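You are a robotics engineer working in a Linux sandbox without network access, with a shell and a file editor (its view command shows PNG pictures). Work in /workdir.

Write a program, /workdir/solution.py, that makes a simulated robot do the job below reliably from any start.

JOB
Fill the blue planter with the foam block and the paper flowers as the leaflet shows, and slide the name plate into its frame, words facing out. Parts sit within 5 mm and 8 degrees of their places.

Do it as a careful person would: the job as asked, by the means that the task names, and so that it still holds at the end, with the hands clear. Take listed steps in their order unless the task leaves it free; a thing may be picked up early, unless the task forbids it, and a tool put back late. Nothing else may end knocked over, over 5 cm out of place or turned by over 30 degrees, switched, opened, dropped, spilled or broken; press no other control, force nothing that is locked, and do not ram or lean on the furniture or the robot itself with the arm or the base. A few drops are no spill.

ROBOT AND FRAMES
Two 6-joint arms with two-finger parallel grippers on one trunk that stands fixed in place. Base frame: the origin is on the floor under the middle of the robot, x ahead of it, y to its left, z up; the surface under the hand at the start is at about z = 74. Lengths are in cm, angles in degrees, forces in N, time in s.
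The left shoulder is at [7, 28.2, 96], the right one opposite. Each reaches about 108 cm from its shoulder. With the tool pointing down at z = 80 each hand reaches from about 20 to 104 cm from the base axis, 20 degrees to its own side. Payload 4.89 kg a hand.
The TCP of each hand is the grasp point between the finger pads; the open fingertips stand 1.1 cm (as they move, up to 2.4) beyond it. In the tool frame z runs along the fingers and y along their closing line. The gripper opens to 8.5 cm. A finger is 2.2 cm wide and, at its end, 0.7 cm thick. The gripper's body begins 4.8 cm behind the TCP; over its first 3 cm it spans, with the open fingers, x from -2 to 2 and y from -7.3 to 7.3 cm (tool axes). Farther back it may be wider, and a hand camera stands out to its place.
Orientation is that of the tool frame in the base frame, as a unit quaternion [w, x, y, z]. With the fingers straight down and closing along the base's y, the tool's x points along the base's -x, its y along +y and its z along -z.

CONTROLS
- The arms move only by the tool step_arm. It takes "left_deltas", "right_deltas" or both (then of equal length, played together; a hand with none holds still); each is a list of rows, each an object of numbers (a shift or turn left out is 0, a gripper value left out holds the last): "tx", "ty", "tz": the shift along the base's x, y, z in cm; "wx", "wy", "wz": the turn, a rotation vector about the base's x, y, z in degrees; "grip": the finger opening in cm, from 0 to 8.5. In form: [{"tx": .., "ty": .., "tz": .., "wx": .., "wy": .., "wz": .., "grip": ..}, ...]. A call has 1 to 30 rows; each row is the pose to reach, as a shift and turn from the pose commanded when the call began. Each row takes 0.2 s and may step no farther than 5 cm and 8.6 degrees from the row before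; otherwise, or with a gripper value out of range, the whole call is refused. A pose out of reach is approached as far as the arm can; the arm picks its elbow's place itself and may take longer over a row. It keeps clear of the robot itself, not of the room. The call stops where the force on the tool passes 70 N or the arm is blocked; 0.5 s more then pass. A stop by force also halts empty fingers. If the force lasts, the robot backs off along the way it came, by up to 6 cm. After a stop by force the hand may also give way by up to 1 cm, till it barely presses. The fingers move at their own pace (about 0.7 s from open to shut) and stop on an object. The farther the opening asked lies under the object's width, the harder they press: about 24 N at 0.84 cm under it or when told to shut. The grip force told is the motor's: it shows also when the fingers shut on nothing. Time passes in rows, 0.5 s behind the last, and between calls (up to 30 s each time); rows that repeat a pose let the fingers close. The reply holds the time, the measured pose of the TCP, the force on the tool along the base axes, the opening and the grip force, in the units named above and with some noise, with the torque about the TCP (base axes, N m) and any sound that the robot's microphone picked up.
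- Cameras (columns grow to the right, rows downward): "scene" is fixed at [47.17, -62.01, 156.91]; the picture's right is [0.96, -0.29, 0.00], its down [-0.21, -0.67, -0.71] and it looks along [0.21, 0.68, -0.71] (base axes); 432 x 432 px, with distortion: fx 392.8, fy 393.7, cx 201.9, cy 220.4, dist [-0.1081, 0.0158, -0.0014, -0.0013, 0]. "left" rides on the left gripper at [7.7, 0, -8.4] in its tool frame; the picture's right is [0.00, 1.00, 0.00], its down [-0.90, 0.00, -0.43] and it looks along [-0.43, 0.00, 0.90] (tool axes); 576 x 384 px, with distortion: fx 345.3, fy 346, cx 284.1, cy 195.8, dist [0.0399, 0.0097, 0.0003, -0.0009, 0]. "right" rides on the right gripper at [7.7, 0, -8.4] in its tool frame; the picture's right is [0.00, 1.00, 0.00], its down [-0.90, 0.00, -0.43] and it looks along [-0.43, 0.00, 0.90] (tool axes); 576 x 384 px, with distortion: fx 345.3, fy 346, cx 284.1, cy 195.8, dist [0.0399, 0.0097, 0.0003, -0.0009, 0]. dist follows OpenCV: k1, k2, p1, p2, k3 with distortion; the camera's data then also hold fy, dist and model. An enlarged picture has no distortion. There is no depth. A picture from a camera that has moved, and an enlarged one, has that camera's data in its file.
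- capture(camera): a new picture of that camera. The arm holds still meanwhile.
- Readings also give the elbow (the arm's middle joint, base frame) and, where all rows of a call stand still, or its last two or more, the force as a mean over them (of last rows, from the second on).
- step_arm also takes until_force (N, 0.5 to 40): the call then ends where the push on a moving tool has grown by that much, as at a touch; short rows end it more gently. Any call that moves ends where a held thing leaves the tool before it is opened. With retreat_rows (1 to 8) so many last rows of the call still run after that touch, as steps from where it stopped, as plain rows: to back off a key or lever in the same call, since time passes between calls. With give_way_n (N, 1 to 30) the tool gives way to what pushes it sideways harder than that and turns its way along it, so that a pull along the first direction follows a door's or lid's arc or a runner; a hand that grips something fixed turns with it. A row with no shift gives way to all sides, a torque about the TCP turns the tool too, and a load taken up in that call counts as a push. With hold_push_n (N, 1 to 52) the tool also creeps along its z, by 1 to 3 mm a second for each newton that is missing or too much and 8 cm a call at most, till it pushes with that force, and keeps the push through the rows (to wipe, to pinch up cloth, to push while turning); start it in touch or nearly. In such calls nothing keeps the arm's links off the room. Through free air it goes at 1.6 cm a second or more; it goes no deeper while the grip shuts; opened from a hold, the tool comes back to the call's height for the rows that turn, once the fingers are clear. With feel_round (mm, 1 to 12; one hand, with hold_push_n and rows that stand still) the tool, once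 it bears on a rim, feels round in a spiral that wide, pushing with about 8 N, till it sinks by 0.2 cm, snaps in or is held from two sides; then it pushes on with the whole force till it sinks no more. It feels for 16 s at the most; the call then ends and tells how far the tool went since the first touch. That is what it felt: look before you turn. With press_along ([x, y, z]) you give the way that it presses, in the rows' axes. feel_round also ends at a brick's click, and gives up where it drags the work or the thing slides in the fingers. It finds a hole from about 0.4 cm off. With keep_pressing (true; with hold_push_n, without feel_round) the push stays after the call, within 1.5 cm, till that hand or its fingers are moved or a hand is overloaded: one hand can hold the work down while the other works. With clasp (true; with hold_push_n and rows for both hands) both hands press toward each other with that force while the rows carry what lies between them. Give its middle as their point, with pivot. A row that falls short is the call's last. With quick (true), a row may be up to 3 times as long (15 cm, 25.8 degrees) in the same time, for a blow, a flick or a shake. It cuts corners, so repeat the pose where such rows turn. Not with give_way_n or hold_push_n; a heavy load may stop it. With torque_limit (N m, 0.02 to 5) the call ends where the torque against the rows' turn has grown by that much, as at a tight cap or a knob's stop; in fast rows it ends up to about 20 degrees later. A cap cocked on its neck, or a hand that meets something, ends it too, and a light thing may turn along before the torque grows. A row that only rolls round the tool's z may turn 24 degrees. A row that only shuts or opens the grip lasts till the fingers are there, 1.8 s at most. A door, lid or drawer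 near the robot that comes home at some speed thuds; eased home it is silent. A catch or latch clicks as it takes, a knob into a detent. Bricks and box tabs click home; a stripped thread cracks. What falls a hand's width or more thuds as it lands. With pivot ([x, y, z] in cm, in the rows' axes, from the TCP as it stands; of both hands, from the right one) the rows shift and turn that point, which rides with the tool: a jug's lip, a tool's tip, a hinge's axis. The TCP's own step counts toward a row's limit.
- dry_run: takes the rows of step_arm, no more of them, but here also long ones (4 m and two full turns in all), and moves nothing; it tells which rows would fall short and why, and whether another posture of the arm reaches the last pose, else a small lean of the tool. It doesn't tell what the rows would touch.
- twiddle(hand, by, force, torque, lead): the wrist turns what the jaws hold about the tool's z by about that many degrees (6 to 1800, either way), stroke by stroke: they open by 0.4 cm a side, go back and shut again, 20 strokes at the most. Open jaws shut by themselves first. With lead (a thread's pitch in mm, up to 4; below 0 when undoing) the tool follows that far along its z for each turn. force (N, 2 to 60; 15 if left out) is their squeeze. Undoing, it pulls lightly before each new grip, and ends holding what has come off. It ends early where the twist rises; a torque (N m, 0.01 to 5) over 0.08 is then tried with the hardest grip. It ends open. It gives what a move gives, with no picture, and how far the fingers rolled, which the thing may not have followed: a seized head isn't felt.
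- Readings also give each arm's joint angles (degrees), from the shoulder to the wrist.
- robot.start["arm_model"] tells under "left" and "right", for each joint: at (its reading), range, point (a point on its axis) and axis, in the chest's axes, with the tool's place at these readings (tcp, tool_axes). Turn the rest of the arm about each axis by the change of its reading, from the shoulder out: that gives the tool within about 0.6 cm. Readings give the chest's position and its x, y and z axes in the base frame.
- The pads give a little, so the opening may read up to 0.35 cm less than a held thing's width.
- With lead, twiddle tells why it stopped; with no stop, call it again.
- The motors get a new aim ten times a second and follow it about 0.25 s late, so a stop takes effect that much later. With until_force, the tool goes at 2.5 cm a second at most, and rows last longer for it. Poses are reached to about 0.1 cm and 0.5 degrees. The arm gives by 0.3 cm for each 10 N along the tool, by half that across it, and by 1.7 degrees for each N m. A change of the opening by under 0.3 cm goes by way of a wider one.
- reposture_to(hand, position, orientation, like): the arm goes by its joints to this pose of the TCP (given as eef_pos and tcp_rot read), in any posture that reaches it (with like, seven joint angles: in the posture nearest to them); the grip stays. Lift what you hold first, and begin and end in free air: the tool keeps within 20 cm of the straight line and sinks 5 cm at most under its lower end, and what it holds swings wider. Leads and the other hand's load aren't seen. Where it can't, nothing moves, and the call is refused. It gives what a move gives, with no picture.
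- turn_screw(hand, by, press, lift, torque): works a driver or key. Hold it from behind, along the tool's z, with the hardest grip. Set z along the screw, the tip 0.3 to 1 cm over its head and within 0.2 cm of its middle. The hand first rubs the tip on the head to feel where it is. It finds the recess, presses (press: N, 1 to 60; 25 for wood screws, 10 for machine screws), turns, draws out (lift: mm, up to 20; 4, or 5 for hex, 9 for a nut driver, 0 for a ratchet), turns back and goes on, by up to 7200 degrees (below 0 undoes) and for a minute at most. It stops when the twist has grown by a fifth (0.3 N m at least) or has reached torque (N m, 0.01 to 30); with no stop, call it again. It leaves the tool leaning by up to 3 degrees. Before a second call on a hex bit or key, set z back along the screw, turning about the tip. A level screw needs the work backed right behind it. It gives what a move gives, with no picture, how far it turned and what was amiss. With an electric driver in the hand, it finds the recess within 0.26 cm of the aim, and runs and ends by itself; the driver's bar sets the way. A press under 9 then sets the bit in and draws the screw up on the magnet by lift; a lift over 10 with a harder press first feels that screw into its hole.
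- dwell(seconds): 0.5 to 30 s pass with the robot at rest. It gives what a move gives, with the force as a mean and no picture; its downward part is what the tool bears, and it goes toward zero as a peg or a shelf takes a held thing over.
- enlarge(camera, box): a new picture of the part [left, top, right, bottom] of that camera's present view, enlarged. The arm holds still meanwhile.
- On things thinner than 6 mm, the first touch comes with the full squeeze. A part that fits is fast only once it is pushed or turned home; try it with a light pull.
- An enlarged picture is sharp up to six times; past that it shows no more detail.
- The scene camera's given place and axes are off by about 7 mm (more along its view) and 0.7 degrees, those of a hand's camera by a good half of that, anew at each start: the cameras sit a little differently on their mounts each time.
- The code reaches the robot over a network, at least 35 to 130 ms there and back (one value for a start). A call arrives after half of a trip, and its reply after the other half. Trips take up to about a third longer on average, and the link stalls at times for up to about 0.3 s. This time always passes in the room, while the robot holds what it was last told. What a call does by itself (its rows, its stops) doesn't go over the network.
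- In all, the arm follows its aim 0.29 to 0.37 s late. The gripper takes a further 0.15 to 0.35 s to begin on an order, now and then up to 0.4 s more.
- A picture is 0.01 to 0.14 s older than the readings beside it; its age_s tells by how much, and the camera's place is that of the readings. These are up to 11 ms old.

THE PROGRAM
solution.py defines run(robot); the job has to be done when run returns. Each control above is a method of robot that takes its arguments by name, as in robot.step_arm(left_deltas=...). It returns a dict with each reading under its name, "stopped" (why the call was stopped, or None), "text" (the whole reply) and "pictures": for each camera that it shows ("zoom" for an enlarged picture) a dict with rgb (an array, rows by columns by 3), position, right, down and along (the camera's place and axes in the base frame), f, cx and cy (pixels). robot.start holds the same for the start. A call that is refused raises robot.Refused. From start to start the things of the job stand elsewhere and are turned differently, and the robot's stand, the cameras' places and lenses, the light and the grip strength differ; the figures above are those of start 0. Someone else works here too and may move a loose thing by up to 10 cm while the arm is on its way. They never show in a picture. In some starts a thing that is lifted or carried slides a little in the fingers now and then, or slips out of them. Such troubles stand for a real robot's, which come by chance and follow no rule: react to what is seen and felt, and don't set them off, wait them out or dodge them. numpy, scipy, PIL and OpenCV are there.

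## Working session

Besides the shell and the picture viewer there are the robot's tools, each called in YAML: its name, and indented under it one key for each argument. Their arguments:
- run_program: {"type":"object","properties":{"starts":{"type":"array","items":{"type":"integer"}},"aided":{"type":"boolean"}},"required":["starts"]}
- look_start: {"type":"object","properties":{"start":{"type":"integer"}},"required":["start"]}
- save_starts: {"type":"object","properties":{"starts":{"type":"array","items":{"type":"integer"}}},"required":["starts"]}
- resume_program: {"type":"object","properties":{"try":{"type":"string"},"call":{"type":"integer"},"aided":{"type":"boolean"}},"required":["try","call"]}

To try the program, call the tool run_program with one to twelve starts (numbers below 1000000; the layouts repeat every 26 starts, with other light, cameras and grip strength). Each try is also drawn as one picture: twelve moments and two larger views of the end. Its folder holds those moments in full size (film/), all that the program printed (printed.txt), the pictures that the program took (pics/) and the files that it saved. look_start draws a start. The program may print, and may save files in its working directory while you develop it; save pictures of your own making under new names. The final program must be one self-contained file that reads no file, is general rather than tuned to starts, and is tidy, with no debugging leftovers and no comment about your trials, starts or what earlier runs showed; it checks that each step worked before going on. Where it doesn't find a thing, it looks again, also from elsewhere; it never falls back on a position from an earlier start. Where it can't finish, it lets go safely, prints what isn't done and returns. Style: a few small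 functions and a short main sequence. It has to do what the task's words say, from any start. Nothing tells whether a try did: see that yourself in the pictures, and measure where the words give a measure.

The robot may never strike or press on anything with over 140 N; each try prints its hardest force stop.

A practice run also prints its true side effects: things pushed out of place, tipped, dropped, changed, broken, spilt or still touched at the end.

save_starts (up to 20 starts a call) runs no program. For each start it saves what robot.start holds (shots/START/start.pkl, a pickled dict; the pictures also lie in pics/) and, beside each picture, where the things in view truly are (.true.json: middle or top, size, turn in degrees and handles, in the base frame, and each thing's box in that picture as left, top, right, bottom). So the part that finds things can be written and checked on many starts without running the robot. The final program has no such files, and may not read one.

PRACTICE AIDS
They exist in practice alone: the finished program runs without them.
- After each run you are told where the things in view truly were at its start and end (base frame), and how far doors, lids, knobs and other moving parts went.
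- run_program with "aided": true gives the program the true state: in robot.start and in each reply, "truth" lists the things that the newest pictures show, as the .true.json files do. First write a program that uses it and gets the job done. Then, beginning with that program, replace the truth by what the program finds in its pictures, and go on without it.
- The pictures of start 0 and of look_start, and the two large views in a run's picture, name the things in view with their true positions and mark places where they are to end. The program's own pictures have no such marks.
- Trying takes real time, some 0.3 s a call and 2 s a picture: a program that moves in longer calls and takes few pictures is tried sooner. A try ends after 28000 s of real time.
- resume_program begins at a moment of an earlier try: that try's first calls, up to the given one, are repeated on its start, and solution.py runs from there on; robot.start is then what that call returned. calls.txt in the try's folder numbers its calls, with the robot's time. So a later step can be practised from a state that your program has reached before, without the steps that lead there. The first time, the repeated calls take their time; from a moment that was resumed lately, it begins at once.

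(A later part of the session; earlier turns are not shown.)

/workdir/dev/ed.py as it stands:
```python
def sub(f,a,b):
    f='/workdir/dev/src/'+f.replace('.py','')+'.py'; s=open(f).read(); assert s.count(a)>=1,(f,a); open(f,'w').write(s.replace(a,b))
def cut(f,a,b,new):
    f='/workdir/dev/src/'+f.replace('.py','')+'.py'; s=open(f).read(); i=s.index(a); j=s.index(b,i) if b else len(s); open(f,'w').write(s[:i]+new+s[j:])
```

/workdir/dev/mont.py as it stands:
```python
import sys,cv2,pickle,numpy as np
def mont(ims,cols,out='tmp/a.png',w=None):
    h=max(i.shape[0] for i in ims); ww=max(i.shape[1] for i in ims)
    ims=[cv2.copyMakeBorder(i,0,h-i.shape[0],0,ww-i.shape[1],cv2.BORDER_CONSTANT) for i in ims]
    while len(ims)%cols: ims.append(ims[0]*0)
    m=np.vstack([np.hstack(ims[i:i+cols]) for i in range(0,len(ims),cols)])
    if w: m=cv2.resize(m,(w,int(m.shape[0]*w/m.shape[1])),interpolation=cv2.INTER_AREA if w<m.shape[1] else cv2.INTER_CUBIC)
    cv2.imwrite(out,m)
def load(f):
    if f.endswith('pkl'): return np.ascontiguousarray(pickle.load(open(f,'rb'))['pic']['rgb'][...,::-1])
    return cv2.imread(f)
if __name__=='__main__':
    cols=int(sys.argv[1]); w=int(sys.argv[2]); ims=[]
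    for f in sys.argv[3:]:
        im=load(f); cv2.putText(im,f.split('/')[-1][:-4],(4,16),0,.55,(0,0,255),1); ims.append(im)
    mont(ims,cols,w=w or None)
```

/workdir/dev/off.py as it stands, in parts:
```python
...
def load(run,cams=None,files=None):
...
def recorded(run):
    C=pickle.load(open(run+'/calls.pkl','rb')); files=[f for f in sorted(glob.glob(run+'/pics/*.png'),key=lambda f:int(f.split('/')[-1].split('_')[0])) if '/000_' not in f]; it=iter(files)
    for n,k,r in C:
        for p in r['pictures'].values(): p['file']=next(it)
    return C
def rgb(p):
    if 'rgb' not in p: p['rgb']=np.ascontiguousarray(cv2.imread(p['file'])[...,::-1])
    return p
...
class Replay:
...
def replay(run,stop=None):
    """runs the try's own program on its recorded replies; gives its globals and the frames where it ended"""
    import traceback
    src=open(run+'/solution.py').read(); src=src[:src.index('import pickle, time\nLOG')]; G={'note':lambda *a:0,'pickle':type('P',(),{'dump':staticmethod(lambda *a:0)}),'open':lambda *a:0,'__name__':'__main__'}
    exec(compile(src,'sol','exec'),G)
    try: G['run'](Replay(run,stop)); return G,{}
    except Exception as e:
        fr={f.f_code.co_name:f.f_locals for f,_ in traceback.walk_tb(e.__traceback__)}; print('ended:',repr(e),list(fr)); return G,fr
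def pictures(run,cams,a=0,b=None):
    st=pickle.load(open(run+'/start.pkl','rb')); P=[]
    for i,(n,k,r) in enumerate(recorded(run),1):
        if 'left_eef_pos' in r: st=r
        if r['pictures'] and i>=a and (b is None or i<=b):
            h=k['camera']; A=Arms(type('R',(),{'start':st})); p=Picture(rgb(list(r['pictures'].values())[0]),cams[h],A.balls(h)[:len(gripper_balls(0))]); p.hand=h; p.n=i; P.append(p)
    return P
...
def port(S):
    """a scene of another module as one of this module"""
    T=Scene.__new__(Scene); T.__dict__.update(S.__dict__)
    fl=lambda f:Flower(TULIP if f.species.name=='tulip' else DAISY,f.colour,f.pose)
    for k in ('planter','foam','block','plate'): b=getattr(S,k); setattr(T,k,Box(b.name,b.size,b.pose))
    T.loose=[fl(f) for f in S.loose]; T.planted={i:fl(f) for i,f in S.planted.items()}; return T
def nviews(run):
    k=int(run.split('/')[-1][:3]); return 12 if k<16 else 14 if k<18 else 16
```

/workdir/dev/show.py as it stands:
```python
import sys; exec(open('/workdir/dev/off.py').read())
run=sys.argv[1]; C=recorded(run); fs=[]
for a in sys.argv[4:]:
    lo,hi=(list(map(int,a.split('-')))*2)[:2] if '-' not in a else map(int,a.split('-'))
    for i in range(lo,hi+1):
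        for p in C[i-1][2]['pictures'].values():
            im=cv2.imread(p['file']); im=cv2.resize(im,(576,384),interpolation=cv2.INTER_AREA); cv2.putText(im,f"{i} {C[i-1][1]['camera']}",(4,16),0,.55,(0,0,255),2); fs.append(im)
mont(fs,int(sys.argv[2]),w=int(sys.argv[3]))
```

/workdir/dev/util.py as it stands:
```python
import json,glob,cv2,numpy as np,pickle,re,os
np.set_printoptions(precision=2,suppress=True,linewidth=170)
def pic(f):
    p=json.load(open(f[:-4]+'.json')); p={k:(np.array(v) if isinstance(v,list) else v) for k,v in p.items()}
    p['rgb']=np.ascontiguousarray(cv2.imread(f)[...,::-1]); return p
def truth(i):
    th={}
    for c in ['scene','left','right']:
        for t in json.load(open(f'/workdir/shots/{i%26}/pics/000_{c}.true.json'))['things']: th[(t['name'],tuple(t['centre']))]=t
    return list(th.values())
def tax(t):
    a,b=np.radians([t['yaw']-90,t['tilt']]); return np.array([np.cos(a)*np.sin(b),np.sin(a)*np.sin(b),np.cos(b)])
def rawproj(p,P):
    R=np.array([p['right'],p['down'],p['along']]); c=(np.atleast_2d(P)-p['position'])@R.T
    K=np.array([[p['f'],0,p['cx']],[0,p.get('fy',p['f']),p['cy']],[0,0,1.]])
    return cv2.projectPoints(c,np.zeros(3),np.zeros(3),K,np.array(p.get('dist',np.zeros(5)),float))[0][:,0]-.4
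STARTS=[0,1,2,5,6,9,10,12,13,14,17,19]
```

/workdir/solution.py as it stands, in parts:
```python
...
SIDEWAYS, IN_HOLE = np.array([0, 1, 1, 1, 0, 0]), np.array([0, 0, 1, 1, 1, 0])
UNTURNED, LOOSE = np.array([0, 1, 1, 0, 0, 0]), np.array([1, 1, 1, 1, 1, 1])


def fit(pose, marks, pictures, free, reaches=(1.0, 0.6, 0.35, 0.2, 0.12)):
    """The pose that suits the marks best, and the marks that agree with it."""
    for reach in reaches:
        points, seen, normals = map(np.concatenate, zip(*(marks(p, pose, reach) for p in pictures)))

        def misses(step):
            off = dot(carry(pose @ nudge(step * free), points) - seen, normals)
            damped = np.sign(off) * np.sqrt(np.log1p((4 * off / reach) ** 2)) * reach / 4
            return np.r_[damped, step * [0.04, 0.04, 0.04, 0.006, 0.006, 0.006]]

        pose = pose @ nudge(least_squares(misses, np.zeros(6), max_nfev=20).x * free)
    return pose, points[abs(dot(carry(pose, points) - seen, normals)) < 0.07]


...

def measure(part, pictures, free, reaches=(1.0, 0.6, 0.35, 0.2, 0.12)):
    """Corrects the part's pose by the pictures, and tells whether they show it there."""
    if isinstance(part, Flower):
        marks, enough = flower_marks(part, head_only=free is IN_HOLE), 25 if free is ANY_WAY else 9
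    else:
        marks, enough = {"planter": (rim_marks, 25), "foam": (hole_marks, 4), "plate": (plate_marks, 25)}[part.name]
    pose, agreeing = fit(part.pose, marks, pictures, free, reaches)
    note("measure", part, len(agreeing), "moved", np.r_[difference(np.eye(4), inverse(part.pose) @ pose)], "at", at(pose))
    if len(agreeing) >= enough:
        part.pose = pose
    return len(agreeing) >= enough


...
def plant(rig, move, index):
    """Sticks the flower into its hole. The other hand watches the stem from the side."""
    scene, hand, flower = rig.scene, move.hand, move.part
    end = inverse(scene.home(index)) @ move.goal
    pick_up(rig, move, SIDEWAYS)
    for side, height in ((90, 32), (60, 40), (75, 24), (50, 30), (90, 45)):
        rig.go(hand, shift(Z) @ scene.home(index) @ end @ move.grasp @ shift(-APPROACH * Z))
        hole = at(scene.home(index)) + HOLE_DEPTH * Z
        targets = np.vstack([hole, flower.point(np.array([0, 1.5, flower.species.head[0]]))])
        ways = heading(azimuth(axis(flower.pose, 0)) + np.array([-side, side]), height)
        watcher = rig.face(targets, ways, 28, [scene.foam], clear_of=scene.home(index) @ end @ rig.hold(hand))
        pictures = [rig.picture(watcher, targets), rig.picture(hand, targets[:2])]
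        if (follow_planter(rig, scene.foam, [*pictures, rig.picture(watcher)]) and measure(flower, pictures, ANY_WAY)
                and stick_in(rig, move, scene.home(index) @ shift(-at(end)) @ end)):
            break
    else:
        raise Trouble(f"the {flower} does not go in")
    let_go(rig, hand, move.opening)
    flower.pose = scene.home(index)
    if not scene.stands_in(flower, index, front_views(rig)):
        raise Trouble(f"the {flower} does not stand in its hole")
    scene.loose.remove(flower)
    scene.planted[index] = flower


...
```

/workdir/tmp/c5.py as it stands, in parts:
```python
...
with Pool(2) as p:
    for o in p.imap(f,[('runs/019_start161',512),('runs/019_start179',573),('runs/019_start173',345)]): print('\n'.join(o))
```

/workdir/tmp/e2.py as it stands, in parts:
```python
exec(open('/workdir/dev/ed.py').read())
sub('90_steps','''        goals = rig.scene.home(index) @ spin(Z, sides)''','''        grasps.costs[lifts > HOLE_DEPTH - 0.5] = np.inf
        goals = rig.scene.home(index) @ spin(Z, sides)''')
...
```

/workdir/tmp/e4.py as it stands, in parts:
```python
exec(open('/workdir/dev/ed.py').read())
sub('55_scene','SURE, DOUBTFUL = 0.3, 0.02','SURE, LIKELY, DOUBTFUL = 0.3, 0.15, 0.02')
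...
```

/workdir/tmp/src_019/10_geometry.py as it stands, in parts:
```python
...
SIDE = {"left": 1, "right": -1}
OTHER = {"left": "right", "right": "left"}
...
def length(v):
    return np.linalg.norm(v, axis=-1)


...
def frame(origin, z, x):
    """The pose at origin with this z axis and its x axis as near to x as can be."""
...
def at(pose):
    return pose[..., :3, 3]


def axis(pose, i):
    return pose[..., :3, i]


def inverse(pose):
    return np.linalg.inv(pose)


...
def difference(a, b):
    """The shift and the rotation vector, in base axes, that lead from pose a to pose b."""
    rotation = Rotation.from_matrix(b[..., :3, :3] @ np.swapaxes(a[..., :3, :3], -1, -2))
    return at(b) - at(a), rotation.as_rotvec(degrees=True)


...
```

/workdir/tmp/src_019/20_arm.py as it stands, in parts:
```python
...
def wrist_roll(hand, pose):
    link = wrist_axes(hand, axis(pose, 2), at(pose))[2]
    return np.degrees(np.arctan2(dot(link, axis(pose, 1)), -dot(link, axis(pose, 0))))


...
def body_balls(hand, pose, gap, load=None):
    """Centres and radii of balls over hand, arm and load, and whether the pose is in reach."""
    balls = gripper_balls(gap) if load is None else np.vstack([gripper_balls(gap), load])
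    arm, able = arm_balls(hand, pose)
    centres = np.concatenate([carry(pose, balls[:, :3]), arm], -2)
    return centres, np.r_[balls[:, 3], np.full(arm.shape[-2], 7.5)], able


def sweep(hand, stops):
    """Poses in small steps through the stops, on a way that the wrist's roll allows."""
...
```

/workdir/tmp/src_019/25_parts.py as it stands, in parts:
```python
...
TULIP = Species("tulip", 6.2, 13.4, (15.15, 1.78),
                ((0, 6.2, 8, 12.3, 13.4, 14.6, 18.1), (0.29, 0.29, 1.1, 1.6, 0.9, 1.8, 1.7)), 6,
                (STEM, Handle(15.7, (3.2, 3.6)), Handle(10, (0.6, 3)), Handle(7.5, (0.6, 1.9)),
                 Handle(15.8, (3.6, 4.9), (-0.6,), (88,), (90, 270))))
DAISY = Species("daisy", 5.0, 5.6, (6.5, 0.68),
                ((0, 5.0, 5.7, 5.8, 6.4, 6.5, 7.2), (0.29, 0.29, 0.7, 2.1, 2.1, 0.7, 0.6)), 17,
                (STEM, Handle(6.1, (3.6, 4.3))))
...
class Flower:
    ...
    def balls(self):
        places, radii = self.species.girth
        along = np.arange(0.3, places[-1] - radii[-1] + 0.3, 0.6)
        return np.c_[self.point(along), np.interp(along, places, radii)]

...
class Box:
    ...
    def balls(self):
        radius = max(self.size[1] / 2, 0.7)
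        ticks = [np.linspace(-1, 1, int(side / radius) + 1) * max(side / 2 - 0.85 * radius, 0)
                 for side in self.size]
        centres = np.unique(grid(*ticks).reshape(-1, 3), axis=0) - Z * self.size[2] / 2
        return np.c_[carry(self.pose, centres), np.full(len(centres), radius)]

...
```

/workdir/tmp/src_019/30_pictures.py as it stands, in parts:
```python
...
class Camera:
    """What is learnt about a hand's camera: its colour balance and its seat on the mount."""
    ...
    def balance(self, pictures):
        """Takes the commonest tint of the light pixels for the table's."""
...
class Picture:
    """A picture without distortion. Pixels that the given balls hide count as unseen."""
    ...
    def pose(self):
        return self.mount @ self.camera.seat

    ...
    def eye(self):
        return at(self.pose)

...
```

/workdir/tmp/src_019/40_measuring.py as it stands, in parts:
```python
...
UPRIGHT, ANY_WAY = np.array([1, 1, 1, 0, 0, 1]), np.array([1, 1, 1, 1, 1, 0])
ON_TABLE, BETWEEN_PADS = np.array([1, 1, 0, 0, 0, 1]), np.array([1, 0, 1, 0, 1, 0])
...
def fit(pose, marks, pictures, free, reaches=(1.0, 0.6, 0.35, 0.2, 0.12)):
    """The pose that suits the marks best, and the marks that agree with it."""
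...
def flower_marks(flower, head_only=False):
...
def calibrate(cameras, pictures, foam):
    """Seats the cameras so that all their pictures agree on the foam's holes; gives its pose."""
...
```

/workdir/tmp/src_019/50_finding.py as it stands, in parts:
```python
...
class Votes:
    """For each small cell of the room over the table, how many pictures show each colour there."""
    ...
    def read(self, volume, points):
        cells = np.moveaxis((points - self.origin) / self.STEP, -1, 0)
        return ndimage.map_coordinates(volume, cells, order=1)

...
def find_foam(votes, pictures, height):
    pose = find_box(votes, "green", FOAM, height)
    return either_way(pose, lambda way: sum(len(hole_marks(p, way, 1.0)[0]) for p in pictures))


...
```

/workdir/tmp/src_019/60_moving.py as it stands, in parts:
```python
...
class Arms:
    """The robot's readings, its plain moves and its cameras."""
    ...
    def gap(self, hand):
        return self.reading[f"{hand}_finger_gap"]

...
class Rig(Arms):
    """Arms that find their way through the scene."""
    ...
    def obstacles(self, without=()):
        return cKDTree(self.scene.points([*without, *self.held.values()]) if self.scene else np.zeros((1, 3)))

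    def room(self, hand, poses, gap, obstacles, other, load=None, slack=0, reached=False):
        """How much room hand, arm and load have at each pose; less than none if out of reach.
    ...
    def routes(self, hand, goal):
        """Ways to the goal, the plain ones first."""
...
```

```bash
cd /workdir; for s in 176 170; do echo == $s; grep -B7 -A3 "not seen to sit" runs/019_start$s/log.txt | cut -c1-170; done; echo == 168; grep -B22 "TROUBLE" runs/019_start168/log.txt | cut -c1-150; echo; grep -h doubtful runs/019*/log.txt | awk 'NF>2'
```

```text
== 176
[108] measure foam 12 moved [-0.03  0.03  0.   -0.    0.   -0.01] at [56.16 -4.04 79.17]
[112] gap 5.19 [ 0.05 -0.04  0.01]
[117] measure planter 95 moved [-0.03  0.01  0.    0.    0.   -0.02] at [65.96 -6.28 78.57]
[118] measure foam 18 moved [-0.07  0.   -0.   -0.   -0.16  0.  ] at [58.01 -6.07 88.95]
[121] ease True 28 [-0.11 -0.08  0.03] [0.3, 0.0, 0.6]
[125] measure planter 49 moved [ 0.    0.09  0.    0.    0.   -0.34] at [66.05 -6.28 78.57]
[128] measure foam 42 moved [ 0.36 -0.09  0.   -0.02  0.02  0.19] at [65.96 -6.64 79.97]
[128] TROUBLE the foam is not seen to sit in its place
[167] best planter 360
[167] measure red tulip 1 moved [ 0.    0.    0.    2.43 -0.61  0.01] at [67.48  1.49 76.78]
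[167] measure yellow tulip 10 moved [  0.39   0.13  -5.83   7.95 -23.26  -0.01] at [66.99 -4.04 70.95]
== 170
[169] measure foam 14 moved [ 0.04  0.01  0.   -0.    0.    0.02] at [50.44 -7.69 79.18]
[173] gap 5.19 [-0.04 -0.02 -0.  ]
[178] measure planter 89 moved [-0.02  0.04  0.    0.    0.    0.01] at [68.52 -8.12 78.56]
[179] measure foam 22 moved [-0.04  0.   -0.02  0.    0.02 -0.  ] at [60.74 -6.3  88.99]
[182] ease True 28 [-0.06  0.03  0.03] [0.6, -0.1, -0.8]
[186] measure planter 74 moved [0.73 0.26 0.   0.   0.   0.22] at [68.6  -8.9  78.56]
[189] measure foam 42 moved [-0.52 -0.07  0.01  0.02  0.08 -0.19] at [68.66 -8.37 79.97]
[189] TROUBLE the foam is not seen to sit in its place
[228] best planter 420
[228] measure red tulip 0 moved [0. 0. 0. 0. 0. 0.] at [71.93 -0.78 76.76]
[228] measure yellow tulip 3 moved [ 0.08 -0.01 -1.43 -0.56 -5.6   0.01] at [70.56 -5.99 75.33]
== 168
[302]   robot: stopped in row 7 (right hand): the force on the tool changed by as much as was asked; the commanded pose now lies on the row's line, as
[302] ease False 10 [ 0.   -0.02  1.49] [0.5, 0.6, 0.2]
[308] measure foam 12 moved [-0.01 -0.01  0.02  0.    0.   -0.05] at [77.01 -9.3  79.93]
[308] measure white daisy 30 moved [-0.03  0.08 -0.29  1.    0.38 -0.02] at [ 74.23 -16.84  82.35]
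[308] stick 0.83 [0.52]
[311]   robot: stopped in row 7 (right hand): the force on the tool changed by as much as was asked; the commanded pose now lies on the row's line, as
[311] ease False 11 [ 0.04 -0.08  1.48] [0.3, 0.0, 0.5]
[317] measure foam 12 moved [ 0.01  0.01 -0.01 -0.    0.   -0.01] at [77.02 -9.3  79.92]
[317] measure white daisy 29 moved [-0.04  0.04 -0.1  -0.61 -0.6  -0.  ] at [ 74.45 -16.78  82.48]
[317] stick 0.78 [0.39]
[320]   robot: stopped in row 8 (right hand): the force on the tool changed by as much as was asked; the commanded pose now lies on the row's line, as
[320] ease False 12 [-0.12  0.07  1.49] [0.4, 0.4, 0.2]
[327] measure foam 10 moved [-0.01  0.02 -0.03 -0.    0.    0.06] at [77.02 -9.28 79.89]
[327] measure white daisy 36 moved [-0.07 -0.21  0.42 -2.54 -2.9  -0.05] at [ 74.38 -16.62  82.86]
[327] stick 1.35 [0.08]
[330]   robot: stopped in row 7 (right hand): the force on the tool changed by as much as was asked; the commanded pose now lies on the row's line, as
[330] ease False 10 [0.02 0.01 1.41] [0.7, -0.7, 1.0]
[337] measure foam 12 moved [ 0.02 -0.02  0.02 -0.    0.   -0.06] at [77.03 -9.31 79.91]
[337] measure white daisy 29 moved [ 0.06  0.21 -0.4   2.66  3.02  0.12] at [ 74.43 -16.72  82.37]
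[337] stick 0.81 [0.4]
[340]   robot: stopped in row 7 (right hand): the force on the tool changed by as much as was asked; the commanded pose now lies on the row's line, as
[340] ease False 11 [-0.04 -0.03  1.5 ] [0.2, 0.3, 0.9]
[341] TROUBLE the white daisy does not go in
```

```bash
cd /workdir; grep -B34 "TROUBLE" runs/019_start168/log.txt | head -14 | cut -c1-170; grep -A40 "TROUBLE" runs/019_start168/log.txt | grep "pick\|stick\|ease\|loose" | cut -c1-170; python3 dev/show.py runs/019_start168 3 1728 292-309
```

```text
[265] gap 0.58 [ 0.02 -0.05  0.01]
[272] measure foam 6 moved [ 0.02 -0.06  0.05  0.    0.    0.28] at [77.05 -9.3  79.99]
[272] measure white daisy 50 moved [ 0.03  0.   -0.08 -1.45 -0.07  0.  ] at [ 65.73 -10.67  82.39]
[272] stick 1.47 [0.51]
[275] ease True 9 [-0.04 -0.03  0.06] [-0.4, -0.4, -0.6]
[282] measure white daisy 34 moved [ 0.   -0.    0.12  0.24  0.54  0.  ] at [72.04 -6.95 76.88]
[282] pick white daisy right 3.54 tool z [ 0.06  0.39 -0.92] grasp [2.12 0.   4.24] [-0.86  0.   -0.52]
[287] measure white daisy 50 moved [-0.   -0.05 -0.08 -0.32 -0.   -0.  ] at [ 83.44 -35.32  74.25]
[291] gap 0.61 [ 0.03  0.06 -0.1 ]
[299] measure foam 10 moved [-0.03 -0.02 -0.07  0.    0.   -0.08] at [77.02 -9.3  79.91]
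[299] measure white daisy 34 moved [-0.12  0.59 -0.66 -4.47 -1.68  0.  ] at [ 74.43 -16.71  82.96]
[299] stick 1.15 [0.45]
[302]   robot: stopped in row 7 (right hand): the force on the tool changed by as much as was asked; the commanded pose now lies on the row's line, as far along as the to
[302] ease False 10 [ 0.   -0.02  1.49] [0.5, 0.6, 0.2]
[393] loose pink daisy [ 86.1 -29.2  75.4] white daisy [ 80.1 -38.5  75.3]
[397] pick pink daisy right 3.22 tool z [ 0.42  0.36 -0.83] grasp [1.95 0.   3.97] [-0.79  0.   -0.62]
[413] stick 1.98 [0.53]
[416] ease False 8 [-0.   0.   0.9] [0.2, 0.7, 0.1]
[422] stick 2.0 [0.53]
[425] ease True 8 [-0.02 -0.02  0.01] [-0.7, -0.1, 0.1]
[435] pick white daisy right -3.42 tool z [-0.12  0.31 -0.94] grasp [1.74 0.   4.09] [-0.94  0.   -0.34]
[450] pick white daisy right 1.44 tool z [-0.19 -0.33 -0.92] grasp [1.74 0.   3.8 ] [-0.79  0.   -0.62]
[463] stick 2.35 [0.51]
[466] ease True 6 [-0.05  0.   -0.04] [-0.2, -0.6, 0.2]
```

View /workdir/tmp/a.png

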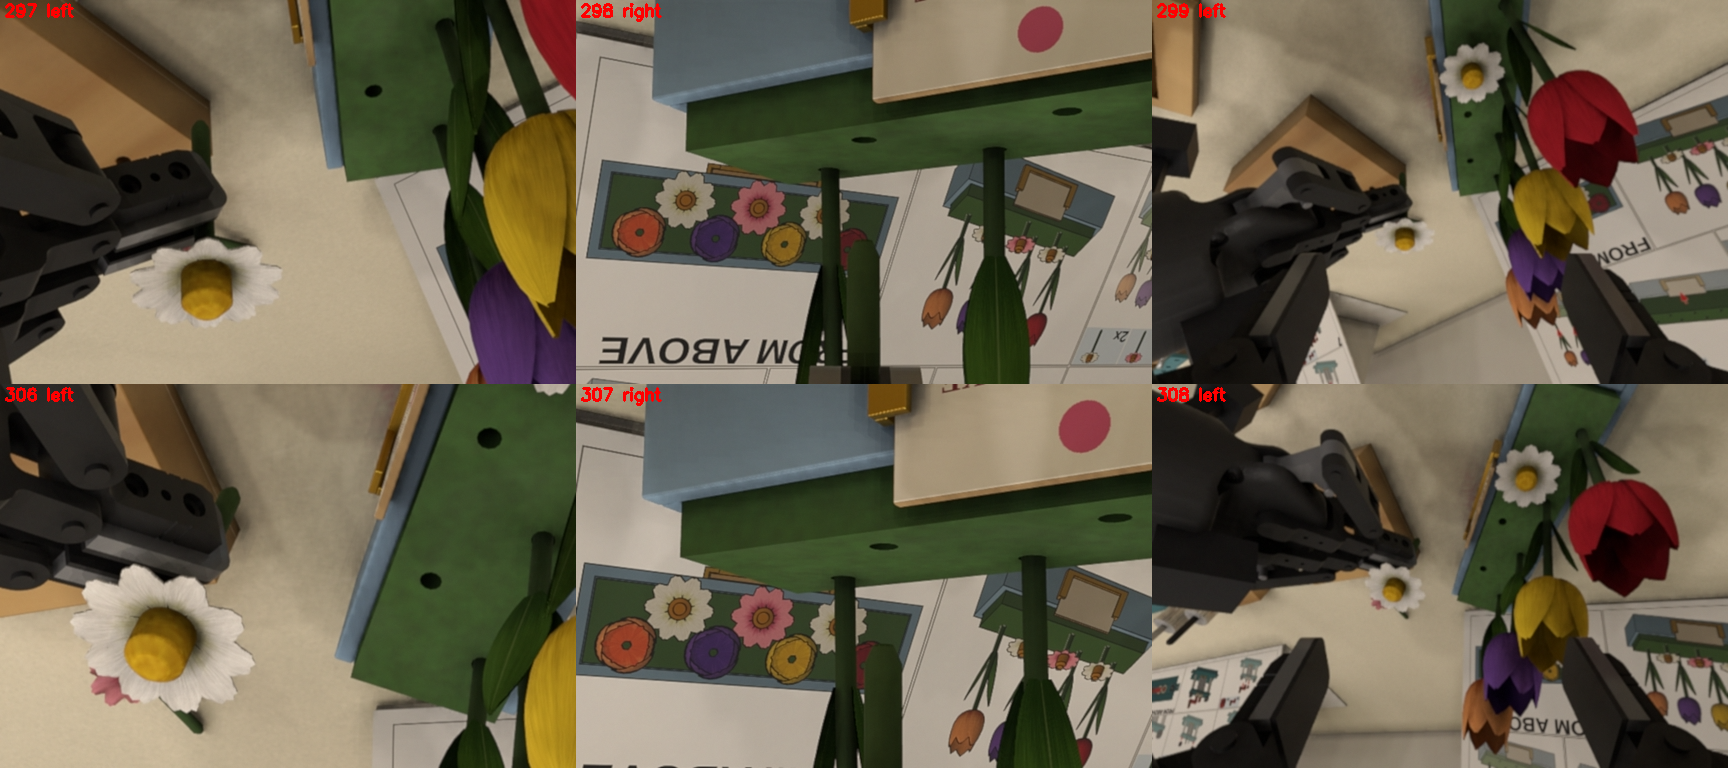

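```bash
cd /workdir; cat > tmp/c6.py <<'E'
exec(open('/workdir/dev/off.py').read())
import re
from multiprocessing import Pool
note=lambda *a:0
def nums(s): return np.array([float(x) for x in s.split()])
def f(run):
    cams={h:Camera() for h in SIDE}; n=nviews(run); P=pictures(run,cams,0,80)[:n+6]
    for h in SIDE: cams[h].balance([p for p in P[:n] if p.hand==h])
    foam=find_foam(Votes(P[:n],74.),P,5.2); calibrate(list(cams.values()),P,foam)
    C=recorded(run); L=open(run+'/log.txt').read().split('\n'); out=[]
    for i,l in enumerate(L):
        if m:=re.match(r'\[\d+\] pick (\w+) (tulip|daisy) (\w+) .*grasp \[(.*?)\] \[(.*?)\]',l):
            colour,sp,hand=m[1],m[2],m[3]; grasp=frame(nums(m[4]),nums(m[5]),-Z); k=0
        m=re.match(r'\[(\d+)\] measure \w+ (tulip|daisy) (\d+) moved \[(.*?)\] at \[(.*?)\]',l)
        if m and L[i-1].startswith(f'[{m[1]}] measure foam'):
            n=int(m[1]); st=[r for _,_,r in C[:n] if 'left_eef_pos' in r][-1]; tool=Arms(type('R',(),{'start':st})).pose(hand)
            pics=[(C[j][1]['camera'],dict(list(C[j][2]['pictures'].values())[0])) for j in (n-3,n-2)]
            nxt=[x for x in L[i+1:i+4] if ' ease ' in x][:1]
            out.append(dict(run=run,n=n,k=k,colour=colour,sp=sp,hand=hand,grasp=grasp,tool=tool,pics=pics,cams=cams,count=int(m[3]),moved=nums(m[4]),at=nums(m[5]),ease=nxt[0].split()[2] if nxt else '-')); k+=1
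    return out
with Pool(2) as p: D=sum(p.map(f,sorted(glob.glob('runs/01[89]_*')),1),[])
pickle.dump(D,open('tmp/inhand.pkl','wb')); print(len(D))
M=np.array([d['moved'] for d in D if d['k']==0 and d['ease']=='True'])
np.set_printoptions(precision=2,suppress=True,linewidth=220)
print(len(M)); print(np.percentile(M,[0,2,10,50,90,98,100],axis=0))
for d in D:
    if d['ease']=='False' or d['count']<25: print(d['run'][5:],d['n'],d['k'],d['sp'],d['count'],d['moved'],d['ease'])
E
time python3 tmp/c6.py
```

```text
192
153
[[-0.54 -0.17 -0.26 -2.08 -9.49 -0.24]
 [-0.44 -0.11 -0.2  -1.6  -2.95 -0.02]
 [-0.16 -0.06 -0.11 -1.23 -1.2   0.  ]
 [ 0.    0.    0.01 -0.27 -0.35  0.  ]
 [ 0.15  0.05  0.12  0.51  0.26  0.01]
 [ 0.25  0.08  0.17  1.45  1.24  0.02]
 [ 0.96  0.1   0.22  2.06  3.78  0.07]]
018_start147 138 0 tulip 52 [ 0.14  0.04  0.2   1.39 -0.83  0.  ] False
018_start147 280 0 daisy 45 [-0.02 -0.01 -0.04 -0.17 -0.34 -0.  ] False
019_start158 247 0 tulip 53 [-0.08  0.1  -0.1   0.93  0.27  0.  ] False
019_start158 284 0 daisy 38 [-0.19 -0.79  0.51  3.57 -0.73  0.  ] False
019_start158 293 1 daisy 35 [ 0.5  -0.14  0.61  0.12  2.09 -0.05] False
019_start158 302 2 daisy 38 [-0.37  0.11 -0.51  2.03  0.39  0.03] False
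019_start159 137 0 tulip 50 [ 0.02 -0.02  0.15  1.06 -0.68  0.01] False
019_start161 783 0 tulip 33 [ 0.36 -0.01 -0.69 -0.04 -1.38  0.04] False
019_start168 299 0 daisy 34 [-0.12  0.59 -0.66 -4.47 -1.68  0.  ] False
019_start168 308 1 daisy 30 [-0.03  0.08 -0.29  1.    0.38 -0.02] False
019_start168 317 2 daisy 29 [-0.04  0.04 -0.1  -0.61 -0.6  -0.  ] False
019_start168 327 3 daisy 36 [-0.07 -0.21  0.42 -2.54 -2.9  -0.05] False
019_start168 337 4 daisy 29 [ 0.06  0.21 -0.4   2.66  3.02  0.12] False
019_start168 413 0 daisy 48 [ 0.01 -0.02 -0.11 -1.29 -0.41  0.  ] False
019_start175 363 0 daisy 47 [-0.08  0.01  0.06  2.    0.07 -0.  ] False
019_start179 158 0 tulip 25 [ 0.6   0.14  0.42  2.7  -2.44 -0.17] False
019_start179 564 0 daisy 40 [-0.18 -0.75  0.54  3.94 -0.6   0.  ] False
019_start179 670 0 daisy 45 [-0.21  0.02 -0.19 -1.57  0.23  0.01] False
real	0m42.883s
user	1m22.965s
sys	0m1.276s
```

```bash
cd /workdir; cat > tmp/c7.py <<'E'
exec(open('/workdir/dev/off.py').read())
np.set_printoptions(precision=2,suppress=True,linewidth=220)
from multiprocessing import Pool
note=lambda *a:0
D=pickle.load(open('tmp/inhand.pkl','rb'))
def setup(d):
    P=[Picture(rgb(dict(p)),d['cams'][h],[]) for h,p in d['pics']]
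    return P,Flower(TULIP if d['sp']=='tulip' else DAISY,d['colour'],d['tool']@inverse(d['grasp']))
def f(d):
    P,F=setup(d); mk=flower_marks(F); out=[]
    p0,a0=fit(F.pose,mk,P,ANY_WAY)
    p1,_=fit(F.pose,mk,P,BETWEEN_PADS,(1.0,0.6,0.35))
    p2,a2=fit(p1,mk,P,ANY_WAY,(0.2,0.12))
    p3,a3=fit(p1,mk,P,np.array([1,1,1,0,1,0]),(0.2,0.12))
    return [(np.r_[difference(np.eye(4),inverse(F.pose)@p)],len(a),p) for p,a in ((p0,a0),(p2,a2),(p3,a3))]
if __name__=='__main__':
    with Pool(2) as p: R=p.map(f,D)
    pickle.dump(R,open('tmp/inhand_fit.pkl','wb'))
    for i,(d,r) in enumerate(zip(D,R)):
        if d['ease']!='True' or max(length(r[0][0][:2]-x[0][:2]) for x in r)>0.06 or min(x[1] for x in r)<30: print(i,d['run'][10:],d['n'],d['k'],d['sp'],d['ease'],*[f"| {x[1]} {x[0][:5]}" for x in r])
    for j in range(3): print(np.mean([r[j][1] for r in R]))
E
time python3 tmp/c7.py
```

```text
39 tart147 138 0 tulip False | 52 [ 0.16  0.03  0.19  1.39 -1.09] | 55 [ 0.16 -0.02 -0.   -0.56 -0.77] | 54 [ 0.16 -0.01  0.05 -0.   -0.86]
45 tart147 280 0 daisy False | 45 [-0.   -0.04 -0.06 -0.18 -0.6 ] | 45 [-0.   -0.04 -0.06 -0.19 -0.59] | 44 [-0.   -0.04 -0.05  0.   -0.62]
47 tart147 444 0 daisy True | 42 [-0.08  0.03  0.    1.87 -0.73] | 43 [-0.07 -0.04 -0.17 -1.2  -0.74] | 41 [-0.08 -0.01 -0.1   0.   -0.73]
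85 tart158 247 0 tulip False | 53 [-0.06  0.1  -0.11  0.93  0.01] | 52 [-0.05  0.1  -0.11  0.91  0.  ] | 52 [-0.05  0.08 -0.2   0.    0.11]
87 tart158 284 0 daisy False | 46 [-0.07  0.11  0.03  1.4  -0.7 ] | 47 [-0.08  0.04 -0.08 -1.58 -0.36] | 43 [-0.07  0.08 -0.02  0.   -0.53]
88 tart158 293 1 daisy False | 42 [-0.11  0.05  0.07 -0.23 -0.54] | 42 [-0.11  0.05  0.07 -0.27 -0.57] | 40 [-0.11  0.06  0.08  0.   -0.5 ]
89 tart158 302 2 daisy False | 44 [-0.12  0.08  0.2  -0.1   1.08] | 44 [-0.12  0.08  0.2  -0.07  1.08] | 44 [-0.12  0.08  0.21  0.    1.09]
90 tart158 311 3 daisy - | 41 [-0.14  0.08  0.19 -0.98  0.03] | 40 [-0.18  0.13  0.27  0.78  1.29] | 42 [-0.16  0.11  0.24 -0.    0.74]
91 tart158 378 0 daisy - | 46 [-0.16  0.06  0.17  1.35  0.14] | 45 [-0.16  0.07  0.18  1.28  0.13] | 46 [-0.16  0.04  0.21 -0.   -0.03]
92 tart158 406 0 daisy - | 43 [-0.01  0.02 -0.01 -1.24  0.22] | 41 [ 0.    0.09  0.08  1.13 -0.08] | 42 [-0.    0.06  0.04 -0.    0.07]
93 tart158 431 0 daisy - | 43 [-0.24  0.02 -0.19 -1.62  0.92] | 39 [-0.23  0.1  -0.03  1.58  0.61] | 41 [-0.24  0.06 -0.11  0.    0.81]
94 tart159 137 0 tulip False | 50 [ 0.04 -0.03  0.13  1.13 -0.93] | 50 [ 0.04 -0.03  0.13  1.11 -0.92] | 44 [ 0.04 -0.06  0.05 -0.   -0.64]
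101 tart159 491 0 daisy True | 44 [-0.   -0.05 -0.22 -1.09 -0.07] | 43 [ 0.01  0.01 -0.04  1.22 -0.7 ] | 40 [ 0.01 -0.02 -0.13  0.   -0.38]
102 tart161 139 0 tulip - | 52 [ 0.31 -0.01  0.12  0.39 -5.69] | 52 [ 0.31 -0.01  0.12  0.38 -5.69] | 51 [ 0.3  -0.02  0.14 -0.   -5.7 ]
103 tart161 209 0 tulip - | 50 [ 0.29  0.01  0.18 -0.   -5.01] | 50 [ 0.29  0.01  0.18 -0.   -5.01] | 50 [ 0.29  0.01  0.18 -0.   -5.01]
105 tart161 364 0 tulip - | 50 [ 0.32 -0.01  0.11 -0.08 -4.56] | 50 [ 0.32 -0.01  0.11 -0.08 -4.56] | 50 [ 0.32 -0.01  0.1   0.   -4.55]
106 tart161 438 0 tulip - | 54 [ 0.47 -0.01  0.07 -0.26 -6.27] | 54 [ 0.47 -0.01  0.07 -0.26 -6.27] | 56 [ 0.47 -0.01  0.07 -0.   -6.24]
107 tart161 512 0 tulip - | 59 [ 0.49 -0.03 -0.38 -0.29 -6.49] | 59 [ 0.49 -0.03 -0.38 -0.31 -6.49] | 59 [ 0.49 -0.02 -0.39 -0.   -6.48]
110 tart161 783 0 tulip False | 33 [ 0.39 -0.   -0.71 -0.01 -1.63] | 32 [ 0.39 -0.01 -0.71 -0.11 -1.64] | 33 [ 0.39 -0.   -0.71  0.   -1.63]
127 tart168 299 0 daisy False | 36 [-0.12  0.63 -0.72 -4.69 -1.94] | 45 [ 0.12  0.01 -0.06 -0.98 -0.49] | 44 [ 0.11  0.03 -0.01 -0.   -0.22]
128 tart168 308 1 daisy False | 30 [-0.09  0.65 -0.94 -3.48 -1.44] | 38 [ 0.13  0.04 -0.07 -0.66 -0.39] | 35 [ 0.14  0.06 -0.05 -0.   -0.7 ]
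129 tart168 317 2 daisy False | 33 [ 0.15  0.02 -0.06 -0.84 -0.79] | 34 [ 0.15  0.02 -0.06 -0.86 -0.8 ] | 31 [ 0.17  0.03 -0.02  0.   -1.09]
130 tart168 327 3 daisy False | 36 [-0.18  0.55 -0.59 -6.59 -4.95] | 40 [ 0.17  0.01 -0.07 -0.98 -1.32] | 40 [ 0.16  0.04 -0.04 -0.   -0.86]
131 tart168 337 4 daisy False | 31 [-0.06  0.66 -0.92 -3.85 -1.81] | 38 [ 0.16  0.06 -0.07 -0.94 -0.82] | 33 [ 0.16  0.07 -0.01  0.   -1.06]
132 tart168 413 0 daisy False | 48 [ 0.02  0.   -0.11 -1.19 -0.58] | 48 [ 0.02  0.   -0.11 -1.2  -0.58] | 46 [ 0.02  0.03 -0.06  0.   -0.6 ]
152 tart173 345 0 tulip - | 38 [ 0.32 -0.14  0.19 -4.99 -5.82] | 37 [ 0.29 -0.03  0.16 -0.17 -4.6 ] | 37 [ 0.29 -0.02  0.17  0.   -4.56]
169 tart175 363 0 daisy False | 46 [-0.08 -0.    0.03  1.52 -0.16] | 46 [-0.08 -0.    0.03  1.51 -0.15] | 45 [-0.08 -0.04  0.08  0.   -0.33]
179 tart179 158 0 tulip False | 25 [ 0.6   0.19  0.47  6.07 -2.88] | 27 [ 0.65  0.05  0.29  0.07 -2.62] | 27 [ 0.65  0.05  0.29  0.   -2.69]
180 tart179 167 1 tulip - | 37 [ 0.71  0.03 -0.02  0.28 -5.66] | 38 [ 0.68 -0.   -0.03 -0.83 -4.99] | 37 [ 0.7   0.02 -0.03  0.   -5.51]
182 tart179 393 0 tulip - | 55 [ 0.4   0.02 -0.03 -0.3  -4.9 ] | 55 [ 0.4   0.02 -0.03 -0.32 -4.9 ] | 56 [ 0.4   0.03 -0.06  0.   -4.86]
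186 tart179 538 0 daisy True | 42 [-0.16 -0.17  0.14 -1.57 -0.33] | 40 [-0.15 -0.04  0.06 -2.19 -0.3 ] | 40 [-0.15  0.03  0.13 -0.   -0.45]
187 tart179 564 0 daisy False | 40 [-0.17 -0.78  0.53  4.   -0.76] | 41 [-0.12  0.05  0.07  0.39 -0.39] | 44 [-0.12  0.04  0.06  0.   -0.35]
188 tart179 573 1 daisy - | 31 [-0.85 -1.02  0.49 -4.47  8.42] | 32 [-0.63 -0.02  0.01 -1.43  3.72] | 30 [-0.68  0.01  0.1   0.    4.8 ]
190 tart179 670 0 daisy False | 45 [-0.19  0.02 -0.21 -1.58  0.07] | 45 [-0.19  0.02 -0.21 -1.58  0.07] | 42 [-0.19  0.05 -0.13  0.   -0.04]
50.552083333333336
50.651041666666664
50.036458333333336
real	0m22.584s
user	0m42.664s
sys	0m1.326s
```

```bash
cd /workdir; cat > tmp/e5.py <<'E'
exec(open('/workdir/dev/ed.py').read())
sub('40_measuring','''UNTURNED, LOOSE = np.array([0, 1, 1, 0, 0, 0]), np.array([1, 1, 1, 1, 1, 1])
''','''UNTURNED, LOOSE = np.array([0, 1, 1, 0, 0, 0]), np.array([1, 1, 1, 1, 1, 1])
REACHES = (1.0, 0.6, 0.35, 0.2, 0.12)
IN_HAND = np.array([BETWEEN_PADS | (UNTURNED * (reach < 0.3)) for reach in REACHES])
''')
sub('40_measuring','''def fit(pose, marks, pictures, free, reaches=(1.0, 0.6, 0.35, 0.2, 0.12)):''','''def fit(pose, marks, pictures, freedom):''')
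sub('40_measuring','''    for reach in reaches:
        points, seen, normals''','''    for reach, free in zip(REACHES, np.broadcast_to(freedom, (len(REACHES), 6))):
        points, seen, normals''')
sub('40_measuring','def measure(part, pictures, free, reaches=(1.0, 0.6, 0.35, 0.2, 0.12)):','def measure(part, pictures, free):')
sub('40_measuring','25 if free is ANY_WAY else 9','25 if free is IN_HAND else 9')
sub('40_measuring','fit(part.pose, marks, pictures, free, reaches)','fit(part.pose, marks, pictures, free)')
sub('90_steps','measure(flower, pictures, ANY_WAY)','measure(flower, pictures, IN_HAND)')
E
python3 tmp/e5.py; cat > tmp/c8.py <<'E'
exec(open('/workdir/dev/off.py').read())
np.set_printoptions(precision=2,suppress=True,linewidth=220)
from multiprocessing import Pool
def f(a):
    run,n=a; import types,traceback; out=[]
    src=open(run+'/solution.py').read(); src=src[:src.index('import pickle, time\nLOG')]
    M=types.ModuleType('sol'); sys.modules['sol']=M; G=M.__dict__; G.update(note=lambda *a:0,print=lambda *a:0)
    exec(compile(src,'sol','exec'),G); R=Replay(run,n+1); t=G['Rig'].travel
    def spy(rig,hand,goal,tries):
        try: return t(rig,hand,goal,tries)
        except G['NoWay']:
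            if tries>5 and R.n>=n-1:
                S=port(rig.scene); held={h:rig.scene.loose.index(p) for h,p in rig.held.items()}
                pickle.dump(dict(S=S,held=held,hand=hand,goal=goal,aim=dict(rig.aim),reading={k:v for k,v in rig.reading.items() if k!='pictures'}),open(f'tmp/noway_{run[-3:]}.pkl','wb'))
                out.append(f'{run} {R.n} {[x.name for x in traceback.extract_stack()[-6:]]}')
            raise
    G['Rig'].travel=spy
    try: G['run'](R)
    except End as e: out.append(str(e))
    return out
with Pool(2) as p:
    for o in p.imap(f,[('runs/019_start174',270),('runs/019_start161',631)]): print('\n'.join(o))
E
time python3 tmp/c8.py
```

```text
runs/019_start174 270 ['f', 'run', 'survey', 'overview', 'go', 'spy']

runs/019_start161 631 ['plant_all', 'lay_aside', 'set_down', 'bring', 'go', 'spy']

real	3m4.576s
user	4m16.585s
sys	0m0.980s
```

```bash
cd /workdir; cat > tmp/c9.py <<'E'
exec(open('/workdir/dev/off.py').read())
np.set_printoptions(precision=2,suppress=True,linewidth=220)
def rig_of(a):
    d=pickle.load(open(f'tmp/noway_{a}.pkl','rb')); rig=Rig(type('R',(),{'start':d['reading']})); rig.scene=d['S']; rig.aim=d['aim']; rig.held={h:d['S'].loose[i] for h,i in d['held'].items()}
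    return rig,d['hand'],d['goal']
if __name__=='__main__':
  for a in ('174','161'):
    rig,hand,goal=rig_of(a); print(a,hand,'from',at(rig.aim[hand]),axis(rig.aim[hand],2),round(wrist_roll(hand,rig.aim[hand])),'to',at(goal),axis(goal,2),round(wrist_roll(hand,goal)),[(str(f),at(f.pose)) for f in rig.scene.loose])
    ob=rig.obstacles()
    for stops in islice(rig.routes(hand,goal),5):
        P=np.concatenate([[rig.aim[hand]],sweep(hand,stops)]); print(rig.room(hand,P,rig.gap(hand),ob,rig.balls(OTHER[hand]),rig.load(hand)).round(1))
    for P in (rig.aim[hand],goal):
        c,r,able=body_balls(hand,P,rig.gap(hand),rig.load(hand)); d,i=ob.query(c); sp=d-1.1*r; k=sp.argmin(); print(able,sp.min(),k,len(r),c[k],r[k],ob.data[i[k]])
E
python3 tmp/c9.py
```

```text
174 left from [ 72.42   7.55 107.99] [ 0.  0. -1.] -107 to [ 90.43  15.54 108.  ] [ 0.41  0.   -0.91] 81 [('orange tulip', array([86.34, 22.97, 74.26])), ('purple tulip', array([73.01, 11.49, 98.52])), ('white daisy', array([ 61.75, -23.81,  74.26])), ('white daisy', array([81.25,  0.35, 74.26])), ('pink daisy', array([ 62.  , -37.  ,  74.26]))]
[ 1.9  1.5  1.1  0.8  0.6  0.4  0.3  0.3  0.3  0.4  0.4 -0.2 -0.6 -1.  -1.3 -2.  -2.1 -2.  -1.7 -1.6 -1.9 -1.7 -1.3 -0.6 -0.1 -0.1 -0.1 -0.  -0.6 -1.3 -2.  -2.3 -2.3 -2.1 -1.9 -1.3 -0.6  0.2  1.   1.6  1.7  1.5  1.2
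  1.1  1.1  1.1  1.3  1.5]
[ 1.9  1.9  1.5  1.1  0.8  0.6  0.4  0.3  0.3  0.3  0.4  0.4 -0.2 -0.6 -1.  -1.3 -2.  -2.1 -2.  -1.7 -1.6 -1.9 -1.7 -1.3 -0.6 -0.1 -0.1 -0.1 -0.  -0.6 -1.3 -2.  -2.3 -2.3 -2.1 -1.9 -1.3 -0.6  0.2  1.   1.6  1.7  1.5
  1.2  1.1  1.1  1.1  1.3  1.5  1.5]
[ 1.9  1.9  1.5  1.1  0.8  0.6  0.4  0.3  0.3  0.3  0.4  0.4 -0.2 -0.6 -1.  -1.3 -2.  -2.1 -2.  -1.7 -1.6 -1.9 -1.7 -1.3 -0.6 -0.1 -0.1 -0.1 -0.  -0.6 -1.3 -2.  -2.3 -2.3 -2.1 -1.9 -1.3 -0.6  0.2  1.   1.6  1.7  1.5
  1.2  1.1  1.1  1.1  1.3  1.5  1.5]
[ 1.9  1.9  1.5  1.1  0.8  0.6  0.4  0.3  0.3  0.3  0.4  0.4 -0.2 -0.6 -1.  -1.3 -2.  -2.1 -2.  -1.7 -1.6 -1.9 -1.7 -1.3 -0.6 -0.1 -0.1 -0.1 -0.  -0.6 -1.3 -2.  -2.3 -2.3 -2.1 -1.9 -1.3 -0.6  0.2  1.   1.6  1.7  1.5
  1.2  1.1  1.1  1.1  1.3  1.5  1.5]
[ 1.9  3.   2.7  2.4  2.2  2.   1.9  1.9  1.8  1.9  1.4  0.8  0.2 -0.3 -0.7 -1.4 -1.8 -1.9 -1.6 -1.1 -1.5 -1.5 -1.3 -0.8 -0.1  0.6  1.1  1.2  0.9  0.2 -0.4 -0.7 -0.8 -0.6 -0.3  0.   0.3  0.7  1.3  1.9  2.4  2.   1.7
  1.4  1.2  1.1  1.   1.1  1.3  1.5]
True 1.9192324160922953 40 53 [ 72.42  11.75 118.29] 3.0 [ 75.2   15.53 116.01]
True 1.5246656163183894 33 53 [ 81.54  15.54 112.77] 2.2 [ 77.63  15.65 113.26]
161 left from [87.36  2.85 84.62] [-0.02 -0.01 -1.  ] -75 to [60.83  6.69 84.84] [ 0.    0.02 -1.  ] 79 [('yellow tulip', array([89.86,  6.87, 82.26])), ('white daisy', array([ 84.9 , -16.81,  74.28])), ('pink daisy', array([ 91.  , -47.8 ,  74.28])), ('white daisy', array([ 66.82, -42.31,  74.28]))]
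[ 3.   1.9  0.5 -0.9 -2.1 -1.9 -1.9 -2.1 -0.9  0.3 -0.  -0.5 -1.7 -2.  -1.6 -2.1 -1.6 -0.4 -0.2 -0.6 -0.8 -0.6 -0.3  0.3  1.   1.8  2.7  3.   3.   3.   3.   3.   3.   3.   3. ]
[ 3.   2.1  1.2  0.2 -1.3 -1.7 -1.7 -1.3 -0.   1.3  2.2  2.3  1.4  0.6 -0.1 -0.5 -0.6 -0.4  0.1  0.8  1.7  2.6  2.7  2.5  2.5  2.6  2.8  3.   3.   3.   3.   3.   3.   3.   3.   3.   3.   3.   3.   3.   3. ]
[ 3.   2.8  2.2  1.2  0.  -0.8 -1.4 -1.2 -1.4 -1.4 -0.2  1.1  2.   3.   3.   3.   3.   3.   3.   3.   3.   3.   3.   3.   3.   3.   3.   3.   3.   3.   3.   3.   3.   3.   3.   3.   3.   3.   3.   3.   3.   3.   3.
  3.   3.   3.   3. ]
[3.  3.  2.9 2.3 1.5 0.9 0.5 1.2 2.7 3.  3.  3.  3.  3.  3.  3.  3.  3.  3.  3.  3.  3.  3.  3.  3.  3.  3.  3.  3.  3.  3.  3.  3.  3.  3.  3.  3.  3.  3.  3.  3.  3.  3.  3.  3.  3.  3.  3.  3.  3.  3.  3.  3.  3. ]
[ 3.   2.9  2.4  1.4  0.3 -0.5 -0.9  0.7  2.6  3.   3.   3.   3.   3.   3.   3.   3.   3.   3.   3.   3.   3.   3.   3.   3.   3.   3.   3.   3.   3.   3.   3.   3.   3.   3.   3.   3.   3.   3.   3.   3.   3.   3.
  3.   3.   3.   3.   3.   3.   3.   3.   3.   3.   3.   3.   3.   3.   3.   3.   3. ]
True 3.279353553774904 38 81 [83.07 -4.05 94.77] 2.4 [77.49 -2.07 94.75]
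True 5.7746074142816886 68 81 [62.85 18.16 84.2 ] 1.7457142857142858 [68.   18.   78.49]
```

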